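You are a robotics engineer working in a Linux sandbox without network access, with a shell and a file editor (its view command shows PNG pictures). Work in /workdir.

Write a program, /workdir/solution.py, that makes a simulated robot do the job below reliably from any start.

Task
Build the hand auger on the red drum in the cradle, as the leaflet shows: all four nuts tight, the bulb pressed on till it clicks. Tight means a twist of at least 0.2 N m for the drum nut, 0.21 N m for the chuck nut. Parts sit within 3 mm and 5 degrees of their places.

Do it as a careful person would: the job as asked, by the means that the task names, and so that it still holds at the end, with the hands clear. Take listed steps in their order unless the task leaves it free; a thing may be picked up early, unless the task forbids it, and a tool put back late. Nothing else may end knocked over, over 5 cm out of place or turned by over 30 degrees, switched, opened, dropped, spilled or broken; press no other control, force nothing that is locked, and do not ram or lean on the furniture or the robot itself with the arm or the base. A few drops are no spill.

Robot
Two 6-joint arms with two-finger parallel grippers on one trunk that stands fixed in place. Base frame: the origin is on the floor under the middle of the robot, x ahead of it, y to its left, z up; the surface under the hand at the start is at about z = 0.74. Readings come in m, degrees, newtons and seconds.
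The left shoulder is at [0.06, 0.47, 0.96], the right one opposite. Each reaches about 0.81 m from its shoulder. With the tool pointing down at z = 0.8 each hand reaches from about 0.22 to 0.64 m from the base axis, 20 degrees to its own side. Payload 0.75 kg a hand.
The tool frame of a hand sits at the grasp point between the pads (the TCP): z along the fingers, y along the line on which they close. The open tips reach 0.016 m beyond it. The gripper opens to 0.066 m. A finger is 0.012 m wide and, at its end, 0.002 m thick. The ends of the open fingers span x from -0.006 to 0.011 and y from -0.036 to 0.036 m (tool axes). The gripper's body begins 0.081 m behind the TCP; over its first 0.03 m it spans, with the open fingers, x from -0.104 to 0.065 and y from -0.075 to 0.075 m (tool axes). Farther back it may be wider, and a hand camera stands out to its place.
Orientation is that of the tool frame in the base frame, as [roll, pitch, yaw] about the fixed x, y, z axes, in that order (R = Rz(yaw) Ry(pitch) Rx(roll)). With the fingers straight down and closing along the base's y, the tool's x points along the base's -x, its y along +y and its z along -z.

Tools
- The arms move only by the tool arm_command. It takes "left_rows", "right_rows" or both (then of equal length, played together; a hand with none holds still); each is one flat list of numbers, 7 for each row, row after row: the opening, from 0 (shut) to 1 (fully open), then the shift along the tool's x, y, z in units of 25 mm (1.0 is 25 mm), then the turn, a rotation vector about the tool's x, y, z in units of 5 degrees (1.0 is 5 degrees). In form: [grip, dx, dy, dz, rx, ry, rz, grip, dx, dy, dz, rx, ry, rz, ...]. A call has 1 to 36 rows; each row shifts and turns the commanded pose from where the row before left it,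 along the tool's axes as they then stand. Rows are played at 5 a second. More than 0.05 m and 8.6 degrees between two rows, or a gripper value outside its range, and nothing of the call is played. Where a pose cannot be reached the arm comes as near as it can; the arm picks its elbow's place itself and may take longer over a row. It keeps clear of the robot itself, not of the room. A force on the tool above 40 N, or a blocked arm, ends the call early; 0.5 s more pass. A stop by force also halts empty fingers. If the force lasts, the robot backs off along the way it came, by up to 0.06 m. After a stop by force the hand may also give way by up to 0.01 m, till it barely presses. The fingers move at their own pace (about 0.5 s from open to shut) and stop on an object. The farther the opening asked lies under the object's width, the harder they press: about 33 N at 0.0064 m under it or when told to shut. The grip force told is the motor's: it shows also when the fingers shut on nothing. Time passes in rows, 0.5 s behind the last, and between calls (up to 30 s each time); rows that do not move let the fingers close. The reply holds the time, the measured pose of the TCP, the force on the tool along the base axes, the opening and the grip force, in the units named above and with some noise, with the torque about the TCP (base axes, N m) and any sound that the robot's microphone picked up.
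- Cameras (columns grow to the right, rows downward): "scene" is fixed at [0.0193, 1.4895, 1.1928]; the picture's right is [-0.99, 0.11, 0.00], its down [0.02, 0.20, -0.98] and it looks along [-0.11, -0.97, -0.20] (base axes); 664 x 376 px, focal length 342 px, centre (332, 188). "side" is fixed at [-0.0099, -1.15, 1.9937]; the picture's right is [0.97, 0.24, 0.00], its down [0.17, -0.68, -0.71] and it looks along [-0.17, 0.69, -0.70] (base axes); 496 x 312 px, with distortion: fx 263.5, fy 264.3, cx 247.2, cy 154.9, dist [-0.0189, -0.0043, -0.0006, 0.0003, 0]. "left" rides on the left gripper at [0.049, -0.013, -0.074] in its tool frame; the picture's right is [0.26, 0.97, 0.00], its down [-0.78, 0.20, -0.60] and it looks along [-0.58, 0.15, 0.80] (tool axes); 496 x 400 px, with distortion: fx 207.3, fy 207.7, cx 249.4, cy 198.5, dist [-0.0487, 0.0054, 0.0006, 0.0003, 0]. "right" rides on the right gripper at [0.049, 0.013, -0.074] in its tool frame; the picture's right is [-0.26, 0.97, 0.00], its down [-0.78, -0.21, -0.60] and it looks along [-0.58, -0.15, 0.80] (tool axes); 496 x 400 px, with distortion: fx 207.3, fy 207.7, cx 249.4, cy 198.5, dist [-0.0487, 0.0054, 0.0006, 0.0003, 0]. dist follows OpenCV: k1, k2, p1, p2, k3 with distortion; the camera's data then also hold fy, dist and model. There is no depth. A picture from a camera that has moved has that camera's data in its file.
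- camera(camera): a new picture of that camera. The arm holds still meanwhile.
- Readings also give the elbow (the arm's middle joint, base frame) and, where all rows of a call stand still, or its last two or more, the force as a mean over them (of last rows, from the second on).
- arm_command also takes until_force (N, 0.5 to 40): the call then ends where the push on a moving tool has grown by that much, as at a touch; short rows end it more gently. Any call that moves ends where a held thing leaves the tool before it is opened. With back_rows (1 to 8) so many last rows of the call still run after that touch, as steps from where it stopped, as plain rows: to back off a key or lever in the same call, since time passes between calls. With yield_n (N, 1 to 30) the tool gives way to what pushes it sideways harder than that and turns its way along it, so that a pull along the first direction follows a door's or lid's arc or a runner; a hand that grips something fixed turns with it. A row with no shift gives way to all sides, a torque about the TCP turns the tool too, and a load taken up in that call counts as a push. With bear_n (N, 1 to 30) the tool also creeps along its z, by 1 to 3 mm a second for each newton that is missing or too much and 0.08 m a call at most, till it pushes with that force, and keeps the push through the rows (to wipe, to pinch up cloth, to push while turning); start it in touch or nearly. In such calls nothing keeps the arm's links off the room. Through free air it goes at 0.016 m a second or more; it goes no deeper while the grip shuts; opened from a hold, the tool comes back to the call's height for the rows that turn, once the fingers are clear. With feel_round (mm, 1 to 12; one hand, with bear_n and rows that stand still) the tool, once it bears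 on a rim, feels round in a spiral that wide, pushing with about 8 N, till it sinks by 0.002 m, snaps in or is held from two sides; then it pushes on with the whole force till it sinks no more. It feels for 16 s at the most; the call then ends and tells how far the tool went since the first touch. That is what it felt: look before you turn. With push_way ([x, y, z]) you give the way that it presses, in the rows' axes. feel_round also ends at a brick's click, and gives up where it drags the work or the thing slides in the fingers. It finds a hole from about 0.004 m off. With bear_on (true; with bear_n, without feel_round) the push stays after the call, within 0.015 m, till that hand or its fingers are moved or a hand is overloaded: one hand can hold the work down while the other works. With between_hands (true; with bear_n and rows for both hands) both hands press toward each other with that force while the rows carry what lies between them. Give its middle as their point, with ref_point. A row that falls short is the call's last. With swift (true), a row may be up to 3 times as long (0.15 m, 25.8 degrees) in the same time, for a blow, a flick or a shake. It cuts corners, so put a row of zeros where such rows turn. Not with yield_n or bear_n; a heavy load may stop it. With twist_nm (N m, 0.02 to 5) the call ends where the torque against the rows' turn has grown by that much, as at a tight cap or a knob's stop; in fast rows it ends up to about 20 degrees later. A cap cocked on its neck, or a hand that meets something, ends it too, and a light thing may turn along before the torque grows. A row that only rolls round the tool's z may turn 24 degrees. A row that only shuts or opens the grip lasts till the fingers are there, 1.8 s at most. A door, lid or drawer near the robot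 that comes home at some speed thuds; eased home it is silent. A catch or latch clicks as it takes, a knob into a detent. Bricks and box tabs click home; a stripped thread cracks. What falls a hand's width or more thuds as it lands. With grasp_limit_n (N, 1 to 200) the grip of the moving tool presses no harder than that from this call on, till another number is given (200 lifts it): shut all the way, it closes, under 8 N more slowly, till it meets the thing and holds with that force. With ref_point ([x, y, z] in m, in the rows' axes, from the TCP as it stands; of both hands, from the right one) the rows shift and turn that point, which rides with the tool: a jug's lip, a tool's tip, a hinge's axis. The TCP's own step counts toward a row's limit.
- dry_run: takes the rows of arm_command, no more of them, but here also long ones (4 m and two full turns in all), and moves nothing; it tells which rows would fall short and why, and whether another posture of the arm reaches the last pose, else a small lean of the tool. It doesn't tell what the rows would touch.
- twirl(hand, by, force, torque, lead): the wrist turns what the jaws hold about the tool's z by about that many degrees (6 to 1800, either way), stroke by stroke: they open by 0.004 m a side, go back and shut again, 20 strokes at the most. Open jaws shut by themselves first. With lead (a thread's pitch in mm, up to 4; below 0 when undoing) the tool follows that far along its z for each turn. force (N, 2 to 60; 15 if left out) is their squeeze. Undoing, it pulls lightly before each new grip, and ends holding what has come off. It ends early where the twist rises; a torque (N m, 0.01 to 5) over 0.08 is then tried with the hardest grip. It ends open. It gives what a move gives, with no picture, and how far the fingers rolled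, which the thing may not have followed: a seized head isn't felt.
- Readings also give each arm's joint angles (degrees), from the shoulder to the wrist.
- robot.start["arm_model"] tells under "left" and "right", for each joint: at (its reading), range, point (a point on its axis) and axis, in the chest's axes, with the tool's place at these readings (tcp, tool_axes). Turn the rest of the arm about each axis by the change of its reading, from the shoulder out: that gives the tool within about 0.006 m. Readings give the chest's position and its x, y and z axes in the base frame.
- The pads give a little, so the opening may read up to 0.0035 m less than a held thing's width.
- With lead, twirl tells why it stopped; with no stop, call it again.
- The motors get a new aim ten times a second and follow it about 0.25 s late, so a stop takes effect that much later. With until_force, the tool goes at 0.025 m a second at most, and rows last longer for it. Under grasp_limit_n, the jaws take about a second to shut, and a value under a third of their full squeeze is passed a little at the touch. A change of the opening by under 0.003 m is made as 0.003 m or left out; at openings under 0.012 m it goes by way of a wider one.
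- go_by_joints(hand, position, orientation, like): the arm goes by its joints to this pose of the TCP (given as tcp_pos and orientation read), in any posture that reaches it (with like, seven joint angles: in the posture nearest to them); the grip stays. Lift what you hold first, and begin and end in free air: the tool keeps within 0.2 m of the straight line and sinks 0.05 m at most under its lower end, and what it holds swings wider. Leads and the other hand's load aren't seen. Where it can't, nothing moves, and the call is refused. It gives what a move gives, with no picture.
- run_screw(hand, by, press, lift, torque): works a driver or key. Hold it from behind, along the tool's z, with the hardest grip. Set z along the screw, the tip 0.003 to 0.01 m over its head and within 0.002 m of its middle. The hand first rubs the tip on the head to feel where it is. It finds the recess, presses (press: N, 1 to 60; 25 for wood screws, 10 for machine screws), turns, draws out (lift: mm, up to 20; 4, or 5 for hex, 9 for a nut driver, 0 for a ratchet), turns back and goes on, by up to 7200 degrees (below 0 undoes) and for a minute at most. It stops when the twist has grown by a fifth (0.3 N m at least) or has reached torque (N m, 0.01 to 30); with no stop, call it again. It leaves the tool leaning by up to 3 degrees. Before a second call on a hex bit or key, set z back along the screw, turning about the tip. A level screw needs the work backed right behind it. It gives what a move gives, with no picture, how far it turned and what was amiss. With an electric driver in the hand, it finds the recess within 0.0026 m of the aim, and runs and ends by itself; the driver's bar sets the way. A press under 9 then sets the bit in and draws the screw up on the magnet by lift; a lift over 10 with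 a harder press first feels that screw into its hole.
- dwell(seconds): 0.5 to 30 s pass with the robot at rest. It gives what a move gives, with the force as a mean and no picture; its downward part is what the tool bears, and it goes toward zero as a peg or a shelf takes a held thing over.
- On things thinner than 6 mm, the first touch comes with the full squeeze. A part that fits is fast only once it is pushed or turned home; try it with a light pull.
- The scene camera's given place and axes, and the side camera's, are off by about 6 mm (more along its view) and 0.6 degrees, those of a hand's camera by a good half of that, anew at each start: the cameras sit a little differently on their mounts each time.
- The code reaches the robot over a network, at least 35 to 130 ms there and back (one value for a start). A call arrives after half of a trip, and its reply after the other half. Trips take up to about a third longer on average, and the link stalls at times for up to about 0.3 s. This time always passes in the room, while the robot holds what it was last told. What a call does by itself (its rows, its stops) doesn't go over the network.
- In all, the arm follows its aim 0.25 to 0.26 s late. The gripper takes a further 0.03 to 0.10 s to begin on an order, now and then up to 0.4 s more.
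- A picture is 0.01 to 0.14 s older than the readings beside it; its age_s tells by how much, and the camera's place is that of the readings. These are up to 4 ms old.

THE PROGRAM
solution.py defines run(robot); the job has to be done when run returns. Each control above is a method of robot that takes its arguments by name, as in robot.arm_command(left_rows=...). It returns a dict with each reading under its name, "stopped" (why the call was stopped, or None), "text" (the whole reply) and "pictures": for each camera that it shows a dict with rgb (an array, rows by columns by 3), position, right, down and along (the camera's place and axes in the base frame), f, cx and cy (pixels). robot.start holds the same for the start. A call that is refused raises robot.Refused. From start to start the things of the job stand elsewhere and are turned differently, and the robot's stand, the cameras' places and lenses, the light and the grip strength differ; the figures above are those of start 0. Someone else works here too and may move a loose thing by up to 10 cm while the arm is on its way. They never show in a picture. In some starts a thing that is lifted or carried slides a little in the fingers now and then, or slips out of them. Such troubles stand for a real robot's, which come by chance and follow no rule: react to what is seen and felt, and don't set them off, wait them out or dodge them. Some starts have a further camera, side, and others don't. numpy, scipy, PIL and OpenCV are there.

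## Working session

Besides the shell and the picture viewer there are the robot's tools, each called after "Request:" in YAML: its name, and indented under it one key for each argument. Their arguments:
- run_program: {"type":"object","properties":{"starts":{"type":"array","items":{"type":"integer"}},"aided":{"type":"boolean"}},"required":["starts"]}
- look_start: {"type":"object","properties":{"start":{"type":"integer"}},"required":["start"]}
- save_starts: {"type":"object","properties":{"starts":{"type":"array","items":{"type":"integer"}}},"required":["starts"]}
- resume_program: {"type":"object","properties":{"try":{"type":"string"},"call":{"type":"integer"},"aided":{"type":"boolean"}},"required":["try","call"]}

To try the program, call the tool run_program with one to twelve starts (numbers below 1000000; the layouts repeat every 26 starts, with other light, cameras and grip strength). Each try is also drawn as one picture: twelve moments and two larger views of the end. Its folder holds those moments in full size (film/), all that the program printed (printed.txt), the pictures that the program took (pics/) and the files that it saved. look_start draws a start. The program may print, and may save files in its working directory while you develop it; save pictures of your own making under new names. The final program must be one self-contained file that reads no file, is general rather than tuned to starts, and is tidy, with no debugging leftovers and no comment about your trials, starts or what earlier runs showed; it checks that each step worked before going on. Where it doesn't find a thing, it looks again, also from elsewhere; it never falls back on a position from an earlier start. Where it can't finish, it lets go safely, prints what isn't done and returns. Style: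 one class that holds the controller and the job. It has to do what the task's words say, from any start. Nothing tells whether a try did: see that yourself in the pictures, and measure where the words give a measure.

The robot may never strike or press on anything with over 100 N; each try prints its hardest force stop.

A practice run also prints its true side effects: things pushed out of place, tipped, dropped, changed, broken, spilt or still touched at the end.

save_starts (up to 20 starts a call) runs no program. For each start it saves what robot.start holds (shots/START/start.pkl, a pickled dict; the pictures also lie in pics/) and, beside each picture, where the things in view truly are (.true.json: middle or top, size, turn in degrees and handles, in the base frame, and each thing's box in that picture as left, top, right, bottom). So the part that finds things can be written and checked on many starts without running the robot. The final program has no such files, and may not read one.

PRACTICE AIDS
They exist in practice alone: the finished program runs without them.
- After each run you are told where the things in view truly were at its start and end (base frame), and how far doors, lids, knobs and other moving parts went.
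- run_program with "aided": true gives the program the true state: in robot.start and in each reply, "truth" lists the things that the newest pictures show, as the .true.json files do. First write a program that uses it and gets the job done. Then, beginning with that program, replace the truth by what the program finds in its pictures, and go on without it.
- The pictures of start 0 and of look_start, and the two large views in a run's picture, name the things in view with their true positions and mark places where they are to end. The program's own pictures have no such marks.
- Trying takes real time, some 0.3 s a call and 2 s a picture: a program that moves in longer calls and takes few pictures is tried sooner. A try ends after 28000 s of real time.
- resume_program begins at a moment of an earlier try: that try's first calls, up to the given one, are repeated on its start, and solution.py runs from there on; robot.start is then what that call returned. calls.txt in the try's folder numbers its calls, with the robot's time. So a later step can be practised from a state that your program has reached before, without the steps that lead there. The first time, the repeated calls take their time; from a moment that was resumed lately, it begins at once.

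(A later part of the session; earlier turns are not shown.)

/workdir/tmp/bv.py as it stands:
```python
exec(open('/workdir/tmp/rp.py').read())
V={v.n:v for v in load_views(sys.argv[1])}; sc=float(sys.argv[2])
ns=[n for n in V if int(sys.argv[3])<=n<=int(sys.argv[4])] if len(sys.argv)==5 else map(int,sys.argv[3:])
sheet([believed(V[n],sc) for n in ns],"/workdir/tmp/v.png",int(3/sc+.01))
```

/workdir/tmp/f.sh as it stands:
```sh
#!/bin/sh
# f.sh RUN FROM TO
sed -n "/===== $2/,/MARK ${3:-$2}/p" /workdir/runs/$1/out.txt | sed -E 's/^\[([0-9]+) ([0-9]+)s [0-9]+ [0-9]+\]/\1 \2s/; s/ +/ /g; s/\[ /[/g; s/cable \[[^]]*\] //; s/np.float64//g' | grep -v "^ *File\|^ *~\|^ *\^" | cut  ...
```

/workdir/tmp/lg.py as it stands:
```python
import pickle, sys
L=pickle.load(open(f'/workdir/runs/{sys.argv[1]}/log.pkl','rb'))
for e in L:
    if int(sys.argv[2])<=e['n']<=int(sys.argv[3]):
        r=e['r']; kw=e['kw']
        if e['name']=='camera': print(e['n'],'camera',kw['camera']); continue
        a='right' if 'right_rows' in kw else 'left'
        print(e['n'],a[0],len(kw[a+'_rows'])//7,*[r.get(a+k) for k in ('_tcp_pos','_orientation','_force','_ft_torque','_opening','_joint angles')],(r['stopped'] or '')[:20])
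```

Request:
run_program:
  starts: [182,183,184,185,186,187,188,189,190,191,192,193]
  aided: false

```text
start 182: the program ran to its end; ended at 2569 s after 1235 calls; force stops 0; side effects: none; picture: runs/059_start182/film.png
truly, at the start (base frame, m): cable coil middle [0.625, 0.358, 0.838], turned -96.0 degrees; drum cover middle [0.421, 0.311, 0.804], turned -60.0 degrees; thrust ring middle [0.614, 0.204, 0.744], turned 58.0 degrees; pistol grip middle [0.591, -0.093, 0.763], turned 2.0 degrees; cable collet middle [0.393, 0.027, 0.747], turned 149.0 degrees; drum nut middle [0.321, -0.046, 0.747], turned -125.0 degrees; drum nut middle [0.661, -0.163, 0.747], turned 102.0 degrees; drum nut middle [0.53, -0.211, 0.747], turned -40.0 degrees; chuck nut middle [0.319, -0.193, 0.758], turned 10.0 degrees; auger bulb middle [0.412, -0.236, 0.763], turned 11.0 degrees; auger parts board middle [0.4, -0.115, 0.749], turned -90.0 degrees; auger drum middle [0.538, 0.1, 0.787], turned -90.0 degrees; thick washer middle [0.407, -0.319, 0.758], turned -90.0 degrees; thick washer middle [0.407, -0.373, 0.758], turned -90.0 degrees; short sleeve middle [0.467, -0.373, 0.762], turned -90.0 degrees; sleeve board middle [0.435, -0.4, 0.751], turned -90.0 degrees
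truly, at the end (base frame, m): cable coil middle [0.525, 0.098, 0.882], turned -123.0 degrees; drum cover middle [0.518, 0.089, 0.866], turned 148.0 degrees; thrust ring middle [0.524, 0.099, 0.862], turned 108.0 degrees; pistol grip middle [0.506, 0.055, 0.889], turned -113.0 degrees; drum nut middle [0.486, 0.173, 0.814], turned -111.0 degrees; drum nut middle [0.481, 0.029, 0.814], turned -151.0 degrees; chuck nut middle [0.524, 0.099, 0.932], turned -16.0 degrees; auger bulb middle [0.525, 0.098, 0.993], turned -97.0 degrees; thumb nut middle [0.407, -0.481, 0.756], turned -90.0 degrees; thumb nut middle [0.407, -0.427, 0.756], turned -90.0 degrees; thick washer middle [0.407, -0.373, 0.758], turned -90.0 degrees; long sleeve middle [0.467, -0.481, 0.766], turned -90.0 degrees; long sleeve middle [0.467, -0.427, 0.766], turned -90.0 degrees; sleeve board middle [0.435, -0.4, 0.751], turned -90.0 degrees; thick washer middle [0.407, -0.319, 0.758], turned -90.0 degrees; short sleeve middle [0.467, -0.373, 0.762], turned -90.0 degrees
truly, parts that move: light switch rocker turns from -7 (shut) to 7 (open) degrees: 7 at the start, 7 to 7 on the way, 7 at the end
steps done 19

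start 183: the program ran to its end; ended at 2661 s after 1180 calls; force stops 0; side effects: none; picture: runs/059_start183/film.png
truly, at the start (base frame, m): cable coil middle [0.616, 0.353, 0.838], turned 90.0 degrees; drum cover middle [0.421, 0.361, 0.804], turned -60.0 degrees; thrust ring middle [0.462, -0.199, 0.744], turned 82.0 degrees; pistol grip middle [0.592, -0.063, 0.763], turned 100.0 degrees; cable collet middle [0.543, -0.157, 0.747], turned -8.0 degrees; drum nut middle [0.648, 0.072, 0.747], turned -8.0 degrees; drum nut middle [0.391, -0.172, 0.747], turned 112.0 degrees; drum nut middle [0.336, -0.197, 0.747], turned 145.0 degrees; chuck nut middle [0.406, 0.197, 0.758], turned -29.0 degrees; auger bulb middle [0.396, 0.095, 0.763], turned -136.0 degrees; auger parts board middle [0.4, -0.065, 0.749], turned -90.0 degrees; thick washer middle [0.407, -0.269, 0.758], turned -90.0 degrees; short sleeve middle [0.467, -0.269, 0.762], turned -90.0 degrees; auger drum middle [0.538, 0.15, 0.787], turned -90.0 degrees; thick washer middle [0.407, -0.323, 0.758], turned -90.0 degrees; short sleeve middle [0.467, -0.323, 0.762], turned -90.0 degrees
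truly, at the end (base frame, m): cable coil middle [0.526, 0.15, 0.882], turned 54.0 degrees; drum cover middle [0.519, 0.16, 0.866], turned 28.0 degrees; thrust ring middle [0.525, 0.149, 0.862], turned 86.0 degrees; pistol grip middle [0.518, 0.101, 0.909], turned -98.0 degrees; drum nut middle [0.481, 0.079, 0.814], turned -74.0 degrees; drum nut middle [0.486, 0.222, 0.814], turned 10.0 degrees; chuck nut middle [0.406, 0.197, 0.758], turned -29.0 degrees; auger bulb middle [0.396, 0.095, 0.763], turned -136.0 degrees; thumb nut middle [0.407, -0.431, 0.756], turned -90.0 degrees; thumb nut middle [0.407, -0.377, 0.756], turned -90.0 degrees; long sleeve middle [0.467, -0.431, 0.766], turned -90.0 degrees; long sleeve middle [0.467, -0.377, 0.766], turned -90.0 degrees; thick washer middle [0.407, -0.323, 0.758], turned -90.0 degrees; sleeve board middle [0.435, -0.35, 0.751], turned -90.0 degrees; short sleeve middle [0.467, -0.323, 0.762], turned -90.0 degrees; thick washer middle [0.407, -0.269, 0.758], turned -90.0 degrees
steps done 12

start 184: the program ran to its end; ended at 2516 s after 1196 calls; force stops 0; side effects: none; picture: runs/059_start184/film.png
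truly, at the start (base frame, m): cable coil middle [0.64, 0.359, 0.838], turned 94.0 degrees; drum cover middle [0.421, 0.311, 0.804], turned -60.0 degrees; thrust ring middle [0.393, 0.12, 0.744], turned 162.0 degrees; pistol grip middle [0.537, -0.121, 0.763], turned -138.0 degrees; cable collet middle [0.356, 0.019, 0.747], turned 40.0 degrees; drum nut middle [0.405, 0.004, 0.747], turned 44.0 degrees; drum nut middle [0.402, 0.059, 0.747], turned -34.0 degrees; drum nut middle [0.457, -0.246, 0.747], turned 138.0 degrees; chuck nut middle [0.544, -0.257, 0.758], turned 112.0 degrees; auger bulb middle [0.361, -0.251, 0.763], turned -30.0 degrees; auger parts board middle [0.4, -0.115, 0.749], turned -90.0 degrees; auger drum middle [0.538, 0.1, 0.787], turned -90.0 degrees; thick washer middle [0.407, -0.319, 0.758], turned -90.0 degrees; short sleeve middle [0.467, -0.319, 0.762], turned -90.0 degrees; thick washer middle [0.407, -0.373, 0.758], turned -90.0 degrees; short sleeve middle [0.467, -0.373, 0.762], turned -90.0 degrees
truly, at the end (base frame, m): cable coil middle [0.525, 0.099, 0.882], turned 67.0 degrees; drum cover middle [0.519, 0.111, 0.866], turned 28.0 degrees; thrust ring middle [0.525, 0.1, 0.862], turned 54.0 degrees; pistol grip middle [0.508, 0.055, 0.889], turned -110.0 degrees; drum nut middle [0.486, 0.172, 0.814], turned 43.0 degrees; drum nut middle [0.481, 0.029, 0.814], turned 7.0 degrees; chuck nut middle [0.525, 0.1, 0.932], turned 174.0 degrees; auger bulb middle [0.525, 0.099, 0.993], turned -150.0 degrees; thumb nut middle [0.407, -0.481, 0.756], turned -90.0 degrees; thumb nut middle [0.407, -0.427, 0.756], turned -90.0 degrees; thick washer middle [0.407, -0.373, 0.758], turned -90.0 degrees; long sleeve middle [0.467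, -0.481, 0.766], turned -90.0 degrees; long sleeve middle [0.467, -0.427, 0.766], turned -90.0 degrees; sleeve board middle [0.435, -0.4, 0.751], turned -90.0 degrees; thick washer middle [0.407, -0.319, 0.758], turned -90.0 degrees; short sleeve middle [0.467, -0.373, 0.762], turned -90.0 degrees
steps done 19

start 185: the program ran to its end; ended at 2470 s after 1184 calls; force stops 0; side effects: none; picture: runs/059_start185/film.png
truly, at the start (base frame, m): cable coil middle [0.584, 0.179, 0.838], turned -95.0 degrees; drum cover middle [0.349, 0.229, 0.804], turned -7.0 degrees; thrust ring middle [0.615, -0.079, 0.744], turned -98.0 degrees; pistol grip middle [0.594, -0.179, 0.763], turned -11.0 degrees; cable collet middle [0.341, -0.048, 0.747], turned -5.0 degrees; drum nut middle [0.337, 0.066, 0.747], turned -15.0 degrees; drum nut middle [0.353, -0.2, 0.757], turned -98.0 degrees; drum nut middle [0.468, -0.32, 0.747], turned 159.0 degrees; chuck nut middle [0.485, -0.237, 0.758], turned 8.0 degrees; auger bulb middle [0.485, -0.149, 0.763], turned 144.0 degrees; auger drum middle [0.487, 0.0, 0.787], turned -90.0 degrees; auger parts board middle [0.328, -0.241, 0.749], turned -97.0 degrees; thick washer middle [0.357, -0.419, 0.758], turned -90.0 degrees; short sleeve middle [0.417, -0.419, 0.762], turned -90.0 degrees
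truly, at the end (base frame, m): cable coil middle [0.475, 0.001, 0.882], turned -95.0 degrees; drum cover middle [0.469, -0.011, 0.866], turned 149.0 degrees; thrust ring middle [0.475, 0.0, 0.862], turned -99.0 degrees; pistol grip middle [0.458, -0.044, 0.889], turned -111.0 degrees; drum nut middle [0.558, -0.003, 0.814], turned 177.0 degrees; chuck nut middle [0.475, 0.0, 0.932], turned -166.0 degrees; auger bulb middle [0.475, 0.001, 0.993], turned 46.0 degrees; thick washer middle [0.357, -0.473, 0.758], turned -90.0 degrees; thick washer middle [0.357, -0.419, 0.758], turned -90.0 degrees; thumb nut middle [0.357, -0.527, 0.756], turned -90.0 degrees; short sleeve middle [0.417, -0.473, 0.762], turned -90.0 degrees; long sleeve middle [0.417, -0.527, 0.766], turned -90.0 degrees; short sleeve middle [0.417, -0.419, 0.762], turned -90.0 degrees; thumb nut middle [0.357, -0.581, 0.756], turned -90.0 degrees; sleeve board middle [0.385, -0.5, 0.751], turned -90.0 degrees; long sleeve middle [0.417, -0.581, 0.766], turned -90.0 degrees
steps done 19

start 186: the program ran to its end; ended at 2864 s after 1420 calls; force stops 0; side effects: none; picture: runs/059_start186/film.png
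truly, at the start (base frame, m): cable coil middle [0.582, 0.264, 0.838], turned 87.0 degrees; drum cover middle [0.404, 0.321, 0.804], turned -8.0 degrees; thrust ring middle [0.604, 0.096, 0.744], turned -152.0 degrees; pistol grip middle [0.603, -0.148, 0.763], turned -153.0 degrees; cable collet middle [0.36, 0.115, 0.747], turned -37.0 degrees; drum nut middle [0.396, 0.064, 0.747], turned 136.0 degrees; drum nut middle [0.333, -0.176, 0.749], turned -163.0 degrees; drum nut middle [0.313, -0.113, 0.747], turned 128.0 degrees; chuck nut middle [0.306, -0.043, 0.758], turned 109.0 degrees; auger bulb middle [0.501, -0.148, 0.763], turned -137.0 degrees; auger parts board middle [0.4, -0.115, 0.749], turned -90.0 degrees; thick washer middle [0.407, -0.319, 0.758], turned -90.0 degrees; short sleeve middle [0.467, -0.319, 0.762], turned -90.0 degrees; auger drum middle [0.537, 0.1, 0.787], turned -90.0 degrees; thick washer middle [0.407, -0.373, 0.758], turned -90.0 degrees; short sleeve middle [0.467, -0.373, 0.762], turned -90.0 degrees
truly, at the end (base frame, m): cable coil middle [0.525, 0.099, 0.882], turned 65.0 degrees; drum cover middle [0.518, 0.089, 0.866], turned 148.0 degrees; thrust ring middle [0.604, 0.096, 0.744], turned -152.0 degrees; pistol grip middle [0.575, -0.079, 0.763], turned -120.0 degrees; cable collet middle [0.36, 0.115, 0.747], turned -37.0 degrees; drum nut middle [0.608, 0.097, 0.814], turned -64.0 degrees; drum nut middle [0.486, 0.173, 0.814], turned 133.0 degrees; chuck nut middle [0.336, 0.023, 0.758], turned 108.0 degrees; auger bulb middle [0.501, -0.148, 0.763], turned -137.0 degrees; thumb nut middle [0.407, -0.481, 0.756], turned -90.0 degrees; thumb nut middle [0.407, -0.427, 0.756], turned -90.0 degrees; thick washer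 middle [0.407, -0.373, 0.758], turned -90.0 degrees; long sleeve middle [0.467, -0.481, 0.766], turned -90.0 degrees; long sleeve middle [0.467, -0.427, 0.766], turned -90.0 degrees; sleeve board middle [0.435, -0.4, 0.751], turned -90.0 degrees; thick washer middle [0.407, -0.319, 0.758], turned -90.0 degrees
steps done 11

start 187: the program ran to its end; ended at 2215 s after 966 calls; force stops 0; side effects: none; picture: runs/059_start187/film.png
truly, at the start (base frame, m): cable coil middle [0.529, 0.358, 0.838], turned 170.0 degrees; drum cover middle [0.33, 0.414, 0.804], turned 60.0 degrees; thrust ring middle [0.499, 0.017, 0.744], turned -148.0 degrees; pistol grip middle [0.571, 0.177, 0.763], turned 104.0 degrees; cable collet middle [0.297, 0.001, 0.747], turned 1.0 degrees; drum nut middle [0.278, 0.218, 0.747], turned 85.0 degrees; drum nut middle [0.312, 0.096, 0.747], turned -128.0 degrees; drum nut middle [0.286, -0.14, 0.747], turned 150.0 degrees; chuck nut middle [0.499, -0.168, 0.758], turned 169.0 degrees; auger bulb middle [0.384, 0.022, 0.772], turned 163.0 degrees; auger parts board middle [0.388, -0.06, 0.749], turned -94.0 degrees; short sleeve middle [0.367, -0.269, 0.762], turned -90.0 degrees; thick washer middle [0.307, -0.269, 0.758], turned -90.0 degrees; auger drum middle [0.437, 0.15, 0.787], turned -90.0 degrees; short sleeve middle [0.367, -0.323, 0.762], turned -90.0 degrees; thick washer middle [0.307, -0.323, 0.758], turned -90.0 degrees
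truly, at the end (base frame, m): cable coil middle [0.425, 0.149, 0.882], turned 143.0 degrees; drum cover middle [0.438, 0.15, 0.866], turned -92.0 degrees; thrust ring middle [0.426, 0.151, 0.862], turned 180.0 degrees; pistol grip middle [0.408, 0.106, 0.889], turned -112.0 degrees; drum nut middle [0.386, 0.223, 0.814], turned 10.0 degrees; drum nut middle [0.381, 0.079, 0.814], turned -81.0 degrees; chuck nut middle [0.426, 0.15, 0.933], turned 104.0 degrees; auger bulb middle [0.425, 0.149, 0.993], turned 96.0 degrees; long sleeve middle [0.367, -0.431, 0.766], turned -90.0 degrees; thumb nut middle [0.307, -0.431, 0.756], turned -90.0 degrees; long sleeve middle [0.367, -0.377, 0.766], turned -90.0 degrees; thumb nut middle [0.307, -0.377, 0.756], turned -90.0 degrees; thick washer middle [0.307, -0.323, 0.758], turned -90.0 degrees; short sleeve middle [0.367, -0.323, 0.762], turned -90.0 degrees; sleeve board middle [0.335, -0.35, 0.751], turned -90.0 degrees; end shield middle [0.51, -0.425, 0.803], turned -90.0 degrees
steps done 19

start 188: the program ran to its end; ended at 2238 s after 966 calls; force stops 0; side effects: none; picture: runs/059_start188/film.png
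truly, at the start (base frame, m): cable coil middle [0.581, 0.463, 0.838], turned 112.0 degrees; drum cover middle [0.371, 0.411, 0.804], turned -60.0 degrees; thrust ring middle [0.62, 0.252, 0.744], turned 119.0 degrees; pistol grip middle [0.553, -0.077, 0.763], turned -94.0 degrees; cable collet middle [0.288, 0.107, 0.747], turned -163.0 degrees; drum nut middle [0.303, 0.19, 0.747], turned -123.0 degrees; drum nut middle [0.363, 0.156, 0.747], turned -84.0 degrees; chuck nut middle [0.393, -0.144, 0.758], turned -160.0 degrees; auger bulb middle [0.48, 0.053, 0.763], turned 84.0 degrees; auger parts board middle [0.35, -0.015, 0.749], turned -90.0 degrees; thick washer middle [0.357, -0.219, 0.758], turned -90.0 degrees; thick washer middle [0.357, -0.273, 0.758], turned -90.0 degrees; auger drum middle [0.487, 0.2, 0.787], turned -90.0 degrees; sleeve board middle [0.385, -0.3, 0.751], turned -90.0 degrees; thumb nut middle [0.357, -0.327, 0.756], turned -90.0 degrees; long sleeve middle [0.417, -0.327, 0.766], turned -90.0 degrees
truly, at the end (base frame, m): cable coil middle [0.475, 0.2, 0.882], turned 79.0 degrees; drum cover middle [0.469, 0.189, 0.866], turned 149.0 degrees; thrust ring middle [0.476, 0.2, 0.862], turned -107.0 degrees; pistol grip middle [0.458, 0.156, 0.889], turned -111.0 degrees; drum nut middle [0.432, 0.129, 0.814], turned -57.0 degrees; drum nut middle [0.435, 0.272, 0.814], turned 68.0 degrees; chuck nut middle [0.475, 0.2, 0.932], turned -175.0 degrees; auger bulb middle [0.475, 0.2, 0.993], turned 118.0 degrees; thumb nut middle [0.357, -0.381, 0.756], turned -90.0 degrees; long sleeve middle [0.417, -0.381, 0.766], turned -90.0 degrees; thumb nut middle [0.357, -0.327, 0.756], turned -90.0 degrees; long sleeve middle [0.417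, -0.327, 0.766], turned -90.0 degrees; cooling fan middle [0.305, -0.65, 0.746], turned -90.0 degrees; thick washer middle [0.357, -0.273, 0.758], turned -90.0 degrees; sleeve board middle [0.385, -0.3, 0.751], turned -90.0 degrees; short sleeve middle [0.417, -0.273, 0.762], turned -90.0 degrees
truly, parts that move: light switch rocker turns from -7 (shut) to 7 (open) degrees: 7 at the start, 7 to 7 on the way, 7 at the end
steps done 19

start 189: the program ran to its end; ended at 2541 s after 1212 calls; force stops 0; side effects: none; picture: runs/059_start189/film.png
truly, at the start (base frame, m): cable coil middle [0.584, 0.302, 0.838], turned -114.0 degrees; drum cover middle [0.369, 0.315, 0.804], turned -64.0 degrees; thrust ring middle [0.627, 0.086, 0.744], turned -46.0 degrees; pistol grip middle [0.565, -0.082, 0.763], turned 92.0 degrees; cable collet middle [0.361, 0.058, 0.747], turned -170.0 degrees; drum nut middle [0.308, 0.137, 0.747], turned -114.0 degrees; drum nut middle [0.656, -0.111, 0.747], turned -77.0 degrees; drum nut middle [0.465, -0.066, 0.747], turned -10.0 degrees; chuck nut middle [0.312, -0.055, 0.767], turned 33.0 degrees; auger bulb middle [0.345, 0.005, 0.763], turned 177.0 degrees; auger parts board middle [0.348, -0.129, 0.749], turned -91.0 degrees; auger drum middle [0.488, 0.1, 0.787], turned -90.0 degrees; thick washer middle [0.357, -0.319, 0.758], turned -90.0 degrees; short sleeve middle [0.417, -0.319, 0.762], turned -90.0 degrees; thick washer middle [0.357, -0.373, 0.758], turned -90.0 degrees; short sleeve middle [0.417, -0.373, 0.762], turned -90.0 degrees
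truly, at the end (base frame, m): cable coil middle [0.475, 0.1, 0.882], turned -142.0 degrees; drum cover middle [0.469, 0.111, 0.866], turned 29.0 degrees; thrust ring middle [0.476, 0.1, 0.862], turned -94.0 degrees; pistol grip middle [0.457, 0.056, 0.889], turned -113.0 degrees; drum nut middle [0.435, 0.172, 0.814], turned 152.0 degrees; drum nut middle [0.432, 0.029, 0.814], turned -92.0 degrees; drum nut middle [0.558, 0.098, 0.814], turned -143.0 degrees; chuck nut middle [0.475, 0.1, 0.932], turned -2.0 degrees; auger bulb middle [0.475, 0.1, 0.993], turned 94.0 degrees; thumb nut middle [0.357, -0.481, 0.756], turned -90.0 degrees; thumb nut middle [0.357, -0.427, 0.756], turned -90.0 degrees; long sleeve middle [0.417, -0.481, 0.766], turned -90.0 degrees; long sleeve middle [0.417, -0.427, 0.766], turned -90.0 degrees; thick washer middle [0.357, -0.373, 0.758], turned -90.0 degrees; short sleeve middle [0.417, -0.373, 0.762], turned -90.0 degrees; sleeve board middle [0.385, -0.4, 0.751], turned -90.0 degrees
truly, parts that move: light switch rocker turns from -7 (shut) to 7 (open) degrees: 7 at the start, 7 to 7 on the way, 7 at the end
steps done 19

start 190: the program ran to its end; ended at 2331 s after 1087 calls; force stops 0; side effects: none; picture: runs/059_start190/film.png
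truly, at the start (base frame, m): cable coil middle [0.567, 0.314, 0.838], turned -96.0 degrees; drum cover middle [0.339, 0.32, 0.804], turned -22.0 degrees; thrust ring middle [0.322, 0.149, 0.744], turned -170.0 degrees; pistol grip middle [0.636, 0.067, 0.763], turned -102.0 degrees; cable collet middle [0.438, -0.256, 0.748], turned 177.0 degrees; drum nut middle [0.305, -0.239, 0.747], turned -115.0 degrees; drum nut middle [0.421, -0.199, 0.756], turned 7.0 degrees; drum nut middle [0.347, 0.088, 0.747], turned -116.0 degrees; chuck nut middle [0.56, -0.065, 0.758], turned 44.0 degrees; auger bulb middle [0.642, -0.048, 0.763], turned 151.0 degrees; auger parts board middle [0.455, -0.155, 0.749], turned -85.0 degrees; auger drum middle [0.488, 0.1, 0.787], turned -90.0 degrees; thick washer middle [0.357, -0.319, 0.758], turned -90.0 degrees; short sleeve middle [0.417, -0.319, 0.762], turned -90.0 degrees; thick washer middle [0.357, -0.373, 0.758], turned -90.0 degrees; short sleeve middle [0.417, -0.373, 0.762], turned -90.0 degrees
truly, at the end (base frame, m): cable coil middle [0.476, 0.099, 0.882], turned -123.0 degrees; drum cover middle [0.469, 0.089, 0.866], turned 148.0 degrees; thrust ring middle [0.476, 0.1, 0.862], turned -11.0 degrees; pistol grip middle [0.457, 0.056, 0.889], turned -113.0 degrees; drum nut middle [0.436, 0.172, 0.814], turned -8.0 degrees; drum nut middle [0.431, 0.029, 0.814], turned -158.0 degrees; drum nut middle [0.558, 0.097, 0.814], turned 29.0 degrees; chuck nut middle [0.476, 0.1, 0.933], turned 18.0 degrees; auger bulb middle [0.476, 0.099, 0.993], turned 149.0 degrees; thumb nut middle [0.357, -0.481, 0.756], turned -90.0 degrees; thumb nut middle [0.357, -0.427, 0.756], turned -90.0 degrees; long sleeve middle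 [0.417, -0.481, 0.766], turned -90.0 degrees; long sleeve middle [0.417, -0.427, 0.766], turned -89.0 degrees; thick washer middle [0.357, -0.373, 0.758], turned -90.0 degrees; sleeve board middle [0.385, -0.4, 0.751], turned -90.0 degrees; short sleeve middle [0.417, -0.373, 0.762], turned -90.0 degrees
steps done 19

start 191: the program ran to its end; ended at 2330 s after 1060 calls; force stops 0; side effects: none; picture: runs/059_start191/film.png
truly, at the start (base frame, m): cable coil middle [0.573, 0.381, 0.838], turned -103.0 degrees; drum cover middle [0.363, 0.387, 0.804], turned -102.0 degrees; thrust ring middle [0.503, 0.257, 0.744], turned 124.0 degrees; pistol grip middle [0.551, -0.072, 0.763], turned -146.0 degrees; cable collet middle [0.312, 0.201, 0.747], turned -32.0 degrees; drum nut middle [0.307, 0.138, 0.747], turned -27.0 degrees; drum nut middle [0.299, -0.044, 0.756], turned 102.0 degrees; drum nut middle [0.458, 0.04, 0.747], turned -178.0 degrees; chuck nut middle [0.325, 0.063, 0.758], turned 92.0 degrees; auger bulb middle [0.276, 0.085, 0.763], turned -133.0 degrees; auger parts board middle [0.349, -0.094, 0.749], turned -85.0 degrees; auger drum middle [0.488, 0.15, 0.787], turned -90.0 degrees; thick washer middle [0.357, -0.269, 0.758], turned -90.0 degrees; thick washer middle [0.357, -0.323, 0.758], turned -90.0 degrees
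truly, at the end (base frame, m): cable coil middle [0.475, 0.149, 0.882], turned -130.0 degrees; drum cover middle [0.469, 0.139, 0.866], turned 149.0 degrees; thrust ring middle [0.475, 0.149, 0.862], turned -47.0 degrees; pistol grip middle [0.457, 0.106, 0.889], turned -113.0 degrees; drum nut middle [0.436, 0.222, 0.814], turned 84.0 degrees; drum nut middle [0.431, 0.079, 0.814], turned -163.0 degrees; chuck nut middle [0.476, 0.15, 0.933], turned -161.0 degrees; auger bulb middle [0.475, 0.149, 0.993], turned 101.0 degrees; thumb nut middle [0.357, -0.431, 0.756], turned -90.0 degrees; long sleeve middle [0.417, -0.431, 0.766], turned -90.0 degrees; thumb nut middle [0.357, -0.377, 0.756], turned -90.0 degrees; long sleeve middle [0.417, -0.377, 0.766], turned -90.0 degrees; thick washer middle [0.357, -0.323, 0.758], turned -90.0 degrees; sleeve board middle [0.385, -0.35, 0.751], turned -90.0 degrees; short sleeve middle [0.417, -0.323, 0.762], turned -90.0 degrees; thick washer middle [0.357, -0.269, 0.758], turned -90.0 degrees
steps done 19

start 192: the program ran to its end; ended at 2332 s after 1108 calls; force stops 0; side effects: none; picture: runs/059_start192/film.png
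truly, at the start (base frame, m): cable coil middle [0.579, 0.143, 0.838], turned 10.0 degrees; drum cover middle [0.363, 0.145, 0.804], turned 13.0 degrees; thrust ring middle [0.594, -0.119, 0.744], turned 150.0 degrees; pistol grip middle [0.565, -0.301, 0.763], turned -55.0 degrees; cable collet middle [0.299, -0.382, 0.748], turned -72.0 degrees; drum nut middle [0.279, -0.114, 0.747], turned 40.0 degrees; drum nut middle [0.465, -0.34, 0.747], turned 137.0 degrees; drum nut middle [0.317, -0.042, 0.747], turned -75.0 degrees; chuck nut middle [0.471, -0.281, 0.758], turned -134.0 degrees; auger bulb middle [0.356, -0.451, 0.763], turned -36.0 degrees; auger drum middle [0.488, -0.1, 0.787], turned -90.0 degrees; auger parts board middle [0.348, -0.3, 0.749], turned -76.0 degrees; thick washer middle [0.357, -0.519, 0.758], turned -90.0 degrees; short sleeve middle [0.417, -0.519, 0.762], turned -90.0 degrees; thick washer middle [0.357, -0.573, 0.758], turned -90.0 degrees; short sleeve middle [0.417, -0.573, 0.762], turned -90.0 degrees
truly, at the end (base frame, m): cable coil middle [0.475, -0.101, 0.882], turned 15.0 degrees; drum cover middle [0.469, -0.089, 0.866], turned 29.0 degrees; thrust ring middle [0.476, -0.1, 0.862], turned 174.0 degrees; pistol grip middle [0.458, -0.145, 0.889], turned -111.0 degrees; drum nut middle [0.432, -0.171, 0.814], turned 57.0 degrees; drum nut middle [0.558, -0.102, 0.814], turned 63.0 degrees; chuck nut middle [0.475, -0.1, 0.932], turned 41.0 degrees; auger bulb middle [0.475, -0.101, 0.993], turned -142.0 degrees; thick washer middle [0.357, -0.519, 0.758], turned -90.0 degrees; thick washer middle [0.357, -0.573, 0.758], turned -90.0 degrees; short sleeve middle [0.417, -0.519, 0.762], turned -90.0 degrees; short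 sleeve middle [0.417, -0.573, 0.762], turned -90.0 degrees; thumb nut middle [0.357, -0.627, 0.756], turned -90.0 degrees; sleeve board middle [0.385, -0.6, 0.751], turned -90.0 degrees; long sleeve middle [0.417, -0.627, 0.766], turned -90.0 degrees; auger parts board middle [0.349, -0.296, 0.749], turned -77.0 degrees
truly, parts that move: light switch rocker turns from -7 (shut) to 7 (open) degrees: 7 at the start, 7 to 7 on the way, 7 at the end
steps done 19

start 193: the program ran to its end; ended at 2135 s after 982 calls; force stops 0; side effects: none; picture: runs/059_start193/film.png
truly, at the start (base frame, m): cable coil middle [0.557, 0.374, 0.838], turned -92.0 degrees; drum cover middle [0.359, 0.418, 0.804], turned -60.0 degrees; thrust ring middle [0.616, 0.114, 0.744], turned 66.0 degrees; pistol grip middle [0.552, -0.106, 0.763], turned 88.0 degrees; drum nut middle [0.377, 0.153, 0.747], turned 179.0 degrees; drum nut middle [0.285, -0.121, 0.747], turned 164.0 degrees; drum nut middle [0.459, -0.041, 0.747], turned 156.0 degrees; chuck nut middle [0.299, 0.184, 0.758], turned 14.0 degrees; auger bulb middle [0.503, 0.05, 0.763], turned -28.0 degrees; auger parts board middle [0.35, -0.015, 0.749], turned -90.0 degrees; auger drum middle [0.488, 0.2, 0.787], turned -90.0 degrees; thick washer middle [0.357, -0.219, 0.758], turned -90.0 degrees; thick washer middle [0.357, -0.273, 0.758], turned -90.0 degrees; short sleeve middle [0.417, -0.273, 0.762], turned -90.0 degrees; sleeve board middle [0.385, -0.3, 0.751], turned -90.0 degrees; thumb nut middle [0.357, -0.327, 0.756], turned -90.0 degrees
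truly, at the end (base frame, m): cable coil middle [0.475, 0.199, 0.882], turned -114.0 degrees; drum cover middle [0.469, 0.189, 0.866], turned 148.0 degrees; thrust ring middle [0.476, 0.2, 0.862], turned 51.0 degrees; pistol grip middle [0.457, 0.156, 0.889], turned -113.0 degrees; drum nut middle [0.436, 0.272, 0.814], turned 94.0 degrees; drum nut middle [0.431, 0.129, 0.814], turned -105.0 degrees; chuck nut middle [0.476, 0.2, 0.932], turned -148.0 degrees; auger bulb middle [0.475, 0.199, 0.993], turned -33.0 degrees; thumb nut middle [0.357, -0.381, 0.756], turned -90.0 degrees; long sleeve middle [0.417, -0.381, 0.766], turned -90.0 degrees; thumb nut middle [0.357, -0.327, 0.756], turned -90.0 degrees; long sleeve middle [0.417, -0.327, 0.766], turned -90.0 degrees; cooling fan middle [0.305, -0.65, 0.746], turned -90.0 degrees; thick washer middle [0.357, -0.273, 0.758], turned -90.0 degrees; sleeve board middle [0.385, -0.3, 0.751], turned -90.0 degrees; short sleeve middle [0.417, -0.273, 0.762], turned -90.0 degrees
truly, parts that move: light switch rocker turns from -7 (shut) to 7 (open) degrees: 7 at the start, 7 to 7 on the way, 7 at the end
steps done 19
```

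```bash
cd /workdir; sh tmp/f.sh 059_start183 12 99 200 | head -90; sh tmp/f.sh 059_start183 00 01 330 | tail -8
```

```text
931 2132s ===== 12slide_on grip
935 2140s find grip moved [5. -2. 1.] 0.77 
935 2140s plan grip [545. -20. 740.] right cost 5.16 hold 0 tilt 40 az 87 ('via', array([520., 0., 740.]), array([0., 0., 1.]))
938 2155s confirm True [-2.4 4.7 -1.4] [0.84] 
940 2157s confirm True [-0.1 -0.1 0. ] [0.85 0.81] 
946 2163s grasp 4.3 0.8 open 0.0379 29.9 lean [0.6 1.3] yaw 59 0
948 2171s grasp 0.9 0.86 open 0.0379 30.4 lean [-0.3 -0.5] yaw -2 0
948 2171s bring az 27 q [50. 49. 70. -35. 25. 51.] turned 0
953 2179s lower [0.6 0. 0.5] -> [-2.1 -2.6 -6.7] foot z -63.2 F [-8.7, -11.7, 7.3]
961 2197s find grip moved [1. 2. -1.] 0.69 
961 2197s plan grip [521. 2. 739.] left cost 3.42 hold 0 tilt 55 az 5 direct
963 2207s confirm True [-0.7 0.6 1.6] [0.76] 
965 2209s confirm True [0.3 -0.1 0.6] [0.6 0.8] 
969 2213s grasp 0.7 0.66 open 0.0378 30.0 lean [-1.4 -0.2] yaw 10 0
972 2226s grasp 8.0 0.7 open 0.0378 30.5 lean [0.5 0.6] yaw -126 0
974 2230s grasp 0.5 0.7 open 0.0378 29.9 lean [0. 0.4] yaw -111 0
974 2230s bring az -101 q [-19. 34. 61. -51. 79. 91.] turned 0
977 2239s grasp 0.3 0.74 open 0.0378 29.8 lean [-0.1 -0.3] yaw -110 0
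979 2239s inspect [0.3 -1.6 1.9] [-0.1 -0.2 -2.4] part [0.1 0. -1.2] [-0.2 -2.3 -0.4] wit [-0.2 -0.3 0.5] [0.84 0. 0.7 0.75 0.25 0.52]
986 2250s lower [0. -0.4 0.6] -> [0.4 -0. -1.5] foot z 120.2 F [3.5, -0.3, 2.9]
989 2255s lower [0. -0.4 0.6] -> [0.1 1.2 -32.5] foot z 93.3 F [3.3, 1.4, 9.2]
995 2270s inspect [-0.2 -0.9 1.2] [-0.2 0.2 -1.8] [0.75 0.52 0.33] seat 61.9 -112.76 None
997 2274s inspect [-0.5 -0.8 1.6] [-0.1 0.2 -1.7] [0.69 0.74 0.26] seat 62.9 -109.55 None
997 2274s TROUBLE the grip does not sit in its place ['slide_on', 'let_be']
997 2274s recover [None, None]
1025 2311s locate 12 grip 0.18 NONE | collet 0.79 | chuck 0.55 | bulb 0.79 
1061 2379s locate 28 grip 0.19 NONE | collet 0.85 | chuck 0.61 | bulb 0.76 
1087 2442s locate 40 grip 0.22 NONE | collet 0.86 | chuck 0.61 | bulb 0.80 
1087 2442s TROUBLE the grip is not to be seen ['slide_on', 'present', 'fetch', 'find', 'find']
1087 2442s recover [None, None]
1115 2506s locate 12 grip 0.12 NONE | collet 0.73 | chuck 0.57 | bulb 0.77 
1151 2570s locate 28 grip 0.11 NONE | collet 0.86 | chuck 0.62 | bulb 0.79 
1177 2628s locate 40 grip 0.22 NONE | collet 0.85 | chuck 0.64 | bulb 0.82 
1177 2628s TROUBLE the grip is not to be seen ['slide_on', 'present', 'fetch', 'find', 'find']
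Stopped: the grip is not to be seen. Not done: put the pistol grip on; point the pistol grip as in the leaflet; put the collet on; put the chuck nut on; tighten the chuck nut; press the bulb on; check
1177 2628s recover [None, None]
1180 2661s end MB 503
187 417s locate 28 coil 0.38 NONE | cover 0.91 | nut 0.90 | nut 0.89 | nut 0.81 | ring 0.84 | grip 0.86 | collet 0.85 | chuck 0.65 | bulb 0.78 
213 481s locate 40 coil 0.38 NONE | cover 0.93 | nut 0.91 | nut 0.90 | nut 0.81 | ring 0.85 | grip 0.87 | collet 0.85 | chuck 0.66 | bulb 0.82 
213 481s MARK 00
213 481s ===== 01gather
218 522s find nut moved [-1. -0. 0.] 0.8 
218 522s plan nut [643. 70. 741.] left cost inf hold 0 tilt -45 az 0 direct
218 522s recover the nut could not be picked up [None, None]
221 531s MARK 01
```

```bash
cd /workdir; sh tmp/f.sh 059_start186 11 99 170 | grep -v "confirm\|  lower\| lower\|bring" | head -90; grep -c TROUBLE runs/059_*/out.txt; grep -h "thud\|crack" runs/059_*/out.txt | head
```

```text
855 1804s ===== 11slide_on ring
881 1837s locate 12 ring 0.31 NONE | grip 0.72 | collet 0.80 | chuck 0.70 | bulb 0.82 
917 1906s locate 28 ring 0.64 | grip 0.72 | collet 0.84 | chuck 0.67 | bulb 0.83 
923 1950s find ring moved False 0.6 
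923 1950s plan ring [607. 90. 742.] left cost inf hold 0 tilt -45 az 0 direct
923 1950s plan rake 0.97 7 [606.8 -55.2 742.8] [90, 90] end [606.8 140.3 741.8]
927 1965s find grip moved [-4. -0. 2.] 0.66 
927 1965s plan grip [643. -131. 742.] right cost 32.82 hold 0 tilt 35 az 17 ('via', array([600., -40., 740.]), array([0., 0., 1.]))
938 1987s grasp 2.9 0.72 open 0.038 33.1 lean [1.5 0.4] yaw -154 0
940 1993s grasp 0.2 0.69 open 0.038 32.4 lean [-0.1 0.1] yaw -120 0
951 2013s find grip moved [-1. -2. 2.] 0.69 
951 2013s plan grip [599. -42. 742.] right cost 32.7 hold 0 tilt 35 az 41 ('via', array([600., -40., 740.]), array([0., 0., 1.]))
959 2030s grasp 2.1 0.76 open 0.038 33.2 lean [0.7 0.7] yaw -120 0
961 2032s grasp 0.2 0.75 open 0.038 33.0 lean [0.1 -0. ] yaw -120 0
972 2050s find grip moved [0. -2. 2.] 0.69 
972 2050s plan grip [600. -42. 742.] right cost 32.7 hold 0 tilt 35 az 41 ('via', array([600., -40., 740.]), array([0., 0., 1.]))
980 2068s grasp 1.4 0.73 open 0.038 32.5 lean [1.1 1.1] yaw -120 0
982 2069s grasp 0.1 0.74 open 0.038 32.7 lean [-0.2 -0.4] yaw -120 0
993 2088s find grip moved [-1. -4. 2.] 0.68 
993 2088s plan grip [599. -44. 742.] right cost 32.68 hold 0 tilt 35 az 41 ('via', array([600., -40., 740.]), array([0., 0., 1.]))
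1003 2106s grasp 3.0 0.77 open 0.038 33.6 lean [0.5 1. ] yaw -120 0
1005 2108s grasp 0.2 0.76 open 0.038 32.9 lean [-0. 0.1] yaw -120 0
1016 2127s find grip moved [-1. -3. 2.] 0.68 
1016 2127s plan grip [599. -43. 742.] right cost 32.68 hold 0 tilt 35 az 41 ('via', array([600., -40., 740.]), array([0., 0., 1.]))
1025 2145s grasp 2.3 0.76 open 0.038 33.3 lean [0.4 1. ] yaw -120 0
1027 2147s grasp 0.2 0.77 open 0.038 32.9 lean [0. -0.1] yaw -120 0
1038 2166s find grip moved [-0. -2. 2.] 0.67 
1038 2166s plan grip [600. -42. 742.] right cost 32.7 hold 0 tilt 35 az 41 ('via', array([600., -40., 740.]), array([0., 0., 1.]))
1047 2184s grasp 1.5 0.76 open 0.038 33.2 lean [-0.2 0.3] yaw -120 0
1049 2186s grasp 0.2 0.75 open 0.038 33.1 lean [0.2 0.2] yaw -120 0
1059 2203s find grip moved [-3. 0. 2.] 0.69 
1059 2203s plan grip [597. -40. 742.] right cost 32.7 hold 0 tilt 35 az 42 ('via', array([600., -40., 740.]), array([0., 0., 1.]))
1070 2223s grasp 1.7 0.76 open 0.038 32.7 lean [0.7 0.3] yaw -118 0
1072 2224s grasp 0.1 0.77 open 0.038 32.2 lean [0.4 0.2] yaw -120 0
1079 2236s TROUBLE the grip could not be picked up ['slide_on', 'present', 'fetch', 'rake_out', 'fetch']
1079 2236s recover [None, None]
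1086 2249s find ring moved [-1. 3. -1.] 0.67 
1086 2249s plan ring [606. 93. 741.] left cost inf hold 0 tilt -45 az 0 direct
1086 2249s plan rake 1.08 7 [605.6 -52.6 741.8] [90, 90] end [605.6 142.9 740.8]
1090 2266s find grip moved [-1. -3. 2.] 0.68 
1090 2266s plan grip [599. -43. 742.] right cost 32.69 hold 0 tilt 35 az 41 ('via', array([600., -40., 740.]), array([0., 0., 1.]))
1101 2286s grasp 2.1 0.75 open 0.038 33.3 lean [-0. 0.6] yaw -119 0
1103 2288s grasp 0.1 0.77 open 0.038 32.3 lean [0.1 -0.2] yaw -120 0
1114 2306s find grip moved [-2. -2. 2.] 0.68 
1114 2306s plan grip [598. -42. 742.] right cost 32.69 hold 0 tilt 35 az 41 ('via', array([600., -40., 740.]), array([0., 0., 1.]))
1122 2325s grasp 1.7 0.75 open 0.038 33.2 lean [0.9 0.7] yaw -119 0
1124 2327s grasp 0.2 0.75 open 0.038 33.1 lean [0.1 0.4] yaw -120 0
1135 2345s find grip moved [0. -2. 2.] 0.7 
1135 2345s plan grip [600. -42. 742.] right cost 32.71 hold 0 tilt 35 az 41 ('via', array([600., -40., 740.]), array([0., 0., 1.]))
1143 2365s grasp 3.3 0.73 open 0.038 33.4 lean [0.8 1.3] yaw -121 0
1145 2367s grasp 0.2 0.77 open 0.038 33.1 lean [-0.2 -0.2] yaw -120 0
1157 2388s find grip moved [-2. -3. 2.] 0.65 
1157 2388s plan grip [598. -43. 742.] right cost 32.68 hold 0 tilt 35 az 41 ('via', array([600., -40., 740.]), array([0., 0., 1.]))
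1166 2407s grasp 2.2 0.73 open 0.038 32.3 lean [1.2 1.1] yaw -119 0
1168 2408s grasp 0.2 0.75 open 0.038 32.4 lean [-0.2 -0.1] yaw -120 0
1179 2427s find grip moved [-0. -2. 2.] 0.7 
1179 2427s plan grip [600. -42. 742.] right cost 32.7 hold 0 tilt 35 az 41 ('via', array([600., -40., 740.]), array([0., 0., 1.]))
1190 2447s grasp 2.3 0.75 open 0.038 32.8 lean [0.6 1.2] yaw -120 0
1192 2449s grasp 0.2 0.75 open 0.038 33.0 lean [0.2 0. ] yaw -120 0
1204 2470s find grip moved [-2. -2. 2.] 0.68 
1204 2470s plan grip [598. -42. 742.] right cost 32.7 hold 0 tilt 35 az 41 ('via', array([600., -40., 740.]), array([0., 0., 1.]))
1214 2489s grasp 2.4 0.76 open 0.038 32.9 lean [0.1 0.5] yaw -120 0
1216 2490s grasp 0.2 0.76 open 0.038 33.0 lean [0.4 0.3] yaw -120 0
1227 2509s find grip moved [-1. -2. 2.] 0.65 
1227 2509s plan grip [599. -42. 742.] right cost 32.7 hold 0 tilt 35 az 41 ('via', array([600., -40., 740.]), array([0., 0., 1.]))
1238 2529s grasp 2.0 0.75 open 0.038 33.0 lean [0. -0.1] yaw -120 0
1240 2531s grasp 0.2 0.76 open 0.038 33.0 lean [0.2 0.3] yaw -120 0
1247 2543s TROUBLE the grip could not be picked up ['slide_on', 'present', 'fetch', 'rake_out', 'fetch']
1247 2543s recover [None, None]
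1255 2562s find ring moved [0. -1. 1.] 0.63 
1255 2562s plan ring [606. 92. 742.] left cost inf hold 0 tilt -45 az 0 direct
1255 2562s plan rake 1.01 7 [606.1 -53.7 742.6] [90, 90] end [606.1 141.8 741.6]
1259 2576s find grip moved [-3. -2. 2.] 0.69 
1259 2576s plan grip [597. -42. 742.] right cost 32.7 hold 0 tilt 35 az 43 ('via', array([600., -40., 740.]), array([0., 0., 1.]))
1270 2597s grasp 2.3 0.76 open 0.038 33.7 lean [1.1 1.3] yaw -118 0
1272 2599s grasp 0.1 0.79 open 0.038 32.9 lean [-0.4 -0.3] yaw -120 0
1284 2620s find grip moved [0. -2. 2.] 0.72 
1284 2620s plan grip [600. -42. 742.] right cost 32.7 hold 0 tilt 35 az 40 ('via', array([600., -40., 740.]), array([0., 0., 1.]))
1292 2638s grasp 1.7 0.76 open 0.038 33.6 lean [0.1 0.5] yaw -120 0
1294 2640s grasp 0.3 0.77 open 0.038 32.8 lean [0.4 0.6] yaw -120 0
1305 2658s find grip moved [0. -2. 2.] 0.69 
1305 2658s plan grip [600. -42. 742.] right cost 32.7 hold 0 tilt 35 az 41 ('via', array([600., -40., 740.]), array([0., 0., 1.]))
1314 2677s grasp 2.1 0.74 open 0.038 33.2 lean [1.5 1.2] yaw -120 0
1316 2678s grasp 0.2 0.78 open 0.038 33.1 lean [0. -0.] yaw -120 0
1328 2699s find grip moved [0. 0. 2.] 0.7 
1328 2699s plan grip [600. -40. 742.] right cost 32.72 hold 0 tilt 35 az 41 ('via', array([600., -40., 740.]), array([0., 0., 1.]))
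1338 2720s grasp 1.6 0.75 open 0.038 32.9 lean [0.4 0.6] yaw -120 0
1340 2723s grasp 0.1 0.76 open 0.038 32.7 lean [0.3 0.4] yaw -120 0
1351 2742s find grip moved [-1. -2. 2.] 0.69 
1351 2742s plan grip [599. -42. 742.] right cost 32.69 hold 0 tilt 35 az 41 ('via', array([600., -40., 740.]), array([0., 0., 1.]))
runs/059_start182/out.txt:0
runs/059_start183/out.txt:3
runs/059_start184/out.txt:0
runs/059_start185/out.txt:1
runs/059_start186/out.txt:4
runs/059_start187/out.txt:0
runs/059_start188/out.txt:1
runs/059_start189/out.txt:1
runs/059_start190/out.txt:0
runs/059_start191/out.txt:1
runs/059_start192/out.txt:0
runs/059_start193/out.txt:1
```

```bash
cd /workdir; python3 tmp/lg.py 059_start183 984 993 | cut -c1-200; for s in 182 184 185 187 188 189 190 191 192 193; do sh tmp/f.sh 059_start$s 12 12 150 | grep "lower\|bring az\|inspect.*seat" | tail -4 | cut -d' ' -f3- | sed "s/^/$s /"; done; python3 tmp/bv.py 059_start183 1 977 978 979 995 997
```

```text
984 l 2 [0.5216, 0.1486, 0.9589] [175.1, 48.1, 72.2] [-14.9, 5.6, -1.9] [-0.09, -0.13, 0.16] 0.0378 [19.7, 37.3, 0.0, 66.2, 49.9, 74.8, -99.2] 
985 l 6 [0.5209, 0.1487, 0.9531] [175.7, 48.0, 72.2] [-6.7, 3.0, 0.1] [0.0, -0.16, 0.14] 0.0378 [19.7, 38.0, 0.0, 66.1, 49.8, 75.1, -99.6] 
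986 l 7 [0.5212, 0.1482, 0.9489] [175.3, 48.0, 71.6] [3.5, -0.3, 2.9] [0.17, 0.16, -0.28] 0.0378 [19.7, 38.3, 0.0, 66.4, 50.0, 74.6, -100.5] 
987 l 5 [0.5207, 0.1474, 0.9374] [175.9, 48.2, 71.9] [-4.3, -0.1, 1.0] [-0.02, 0.03, 0.0] 0.0378 [19.8, 39.3, 0.0, 67.1, 50.4, 73.9, -101.5] 
988 l 7 [0.5206, 0.1474, 0.9264] [175.4, 47.9, 71.6] [3.5, -1.4, 3.5] [0.11, 0.22, -0.26] 0.0378 [19.8, 39.8, 0.0, 68.2, 50.6, 72.6, -102.9] 
989 l 5 [0.5209, 0.1475, 0.9218] [175.2, 48.5, 71.7] [3.3, 1.4, 9.2] [0.03, 0.37, -0.28] 0.0378 [19.7, 40.1, 0.0, 68.9, 51.4, 71.9, -104.0] 
990 l 1 [0.5209, 0.1475, 0.9217] [175.3, 48.5, 71.7] [-2.2, 1.5, 4.3] [0.02, -0.15, 0.17] 0.0378 [19.7, 40.1, 0.0, 69.0, 51.5, 71.9, -104.0] 
991 l 2 [0.5204, 0.1476, 0.9195] [175.2, 48.5, 71.6] [4.1, -0.7, 3.9] [0.04, 0.23, -0.25] 0.0458 [19.7, 40.1, 0.0, 69.2, 51.5, 71.7, -104.3] 
992 l 5 [0.5205, 0.1475, 0.9538] [175.4, 48.5, 71.9] [-1.7, -0.9, -5.8] [-0.1, -0.14, 0.22] 0.0458 [19.7, 38.0, 0.0, 66.3, 50.4, 74.9, -100.0] 
993 r 28 [0.301, -0.4682, 1.0484] [178.7, 1.4, 179.5] [9.1, 0.5, 3.0] [-0.07, -0.22, -0.07] 0.0659 [-0.6, -23.2, 0.0, 115.3, 1.3, 86.6, -0.3] 
182 bring az -79 q [-29. 31. 58. -30. 68. 54.] turned 0
182 lower [-0.3 0.4 -1. ] -> [-0.2 -0.1 -0.6] foot z 119.3 F [2.9, -1.2, 3.5]
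182 lower [-0.3 0.4 -1. ] -> [-0.8 0.7 -3.8] foot z 64.5 F [5.4, -1.6, 8.6]
182 inspect [-0.6 -0.4 1.3] [0. -0. -1.6] [0.83 0.73 0.81] seat 63.4 -107.46 None
184 bring az -75 q [-30. 27. 66. -29. 60. 54.] turned 0
184 lower [0.2 -0.3 1.3] -> [0.3 -0.1 0.8] foot z 117.8 F [-12.6, 7.1, -2.6]
184 lower [0.2 -0.3 1.3] -> [-1.1 0.9 -4.2] foot z 65.0 F [1.9, -0.3, 7.4]
184 inspect [-0.6 0.1 1.3] [0.2 -0. -1.6] [0.77 0.88 0.73] seat 63.3 -108.34 None
185 bring az -76 q [-43. 35. 50. -20. 65. 35.] turned 0
185 lower [0.4 -0.4 0.8] -> [-0.7 0.8 -0.8] foot z 119.7 F [-12.9, 12.3, -3.7]
185 lower [0.4 -0.4 0.8] -> [-0.8 0.8 -3.9] foot z 64.9 F [2.5, -1.8, 6.5]
185 inspect [-0.7 -0.5 -0.4] [-0.1 0. -1.8] [0.78 0.69 0.82] seat 64.4 -109.15 None
187 bring az 54 q [-55. 35. 54. 37. 107. -105.] turned 0
187 lower [-0.1 0.2 0.4] -> [0.2 0.1 -0.2] foot z 117.8 F [5.1, -7.0, 2.1]
187 lower [-0.1 0.2 0.4] -> [-0.8 -0.1 -5. ] foot z 64.6 F [3.1, -8.0, 12.1]
187 inspect [-0.7 1.6 1.5] [0.1 0.3 -0.4] [0.73 0.76 0.76] seat 63.2 -117.68 None
188 bring az -87 q [-17. 14. 86. -45. 68. 80.] turned 0
188 lower [-0.4 0.3 -0.6] -> [0.1 0.1 1.2] foot z 117.8 F [2.9, 0.3, 3.2]
188 lower [-0.4 0.3 -0.6] -> [-0.4 0.2 -3.8] foot z 64.8 F [2.2, 1.3, 8.6]
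188 inspect [-0.8 -0.1 1.6] [-0.2 0.3 -1.7] [0.79 0.79 0.8 ] seat 63.4 -110.91 None
189 bring az -96 q [-29. 26. 70. -41. 69. 70.] turned 0
189 lower [-0. -0.6 0.5] -> [-0.2 -0.3 -0.9] foot z 120.1 F [2.9, -0.5, 4.1]
189 lower [-0. -0.6 0.5] -> [0.1 1.4 -3.9] foot z 65.2 F [1.3, -1.8, 7.8]
189 inspect [-0.7 0. 1.7] [0.1 0. -1.8] [0.77 0.75 0.77] seat 63.4 -121.68 None
190 bring az -96 q [-29. 27. 67. -39. 73. 76.] turned 0
190 lower [-0.1 0.4 0.7] -> [-0.1 -0.1 1.5] foot z 117.3 F [-2.9, 2.4, 0.7]
190 lower [-0.1 0.4 0.7] -> [-0.6 1.1 -3.9] foot z 64.8 F [3.2, -0.1, 7.8]
190 inspect [-0.6 -0. 1.6] [0.2 0.2 -1.5] [0.81 0.86 0.79] seat 63.2 -112.59 None
191 bring az -72 q [-29. 14. 85. -29. 56. 52.] turned 0
191 lower [-0.1 -0.4 0.6] -> [-0.1 0.7 0.9] foot z 118.4 F [-1.8, -0.2, 2.6]
191 lower [-0.1 -0.4 0.6] -> [-1.2 0.1 -3.5] foot z 64.9 F [3.7, -0.3, 7.2]
191 inspect [-0.9 0. 1.3] [0. 0.2 -1.6] [0.86 0.81 0.84] seat 63.4 -109.88 None
192 bring az 50 q [40. 15. 83. 7. 47. -10.] turned 0
192 lower [0.2 -0.6 -0.9] -> [1. -0.6 0.1] foot z 117.5 F [1.6, 0.0, 4.5]
192 lower [0.2 -0.6 -0.9] -> [-0.6 -1.3 -3.7] foot z 63.4 F [-1.4, -1.7, 10.1]
192 inspect [-0.4 -0.3 -0.4] [-0.1 0.3 -1.6] [0.77 0.81 0.8 ] seat 64.8 -110.08 None
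193 bring az 55 q [-46. 32. 59. 36. 99. -104.] turned 0
193 lower [-0.3 -0.1 0.9] -> [-0.2 -0.1 -1. ] foot z 118.1 F [1.2, -2.5, 4.0]
193 lower [-0.3 -0.1 0.9] -> [-0.6 0.8 -5.8] foot z 65.1 F [2.7, -7.2, 10.9]
193 inspect [-1.2 1.4 1.1] [0. 0.2 0.1] [0.8 0.76 0.79] seat 63.4 -113.39 None
```

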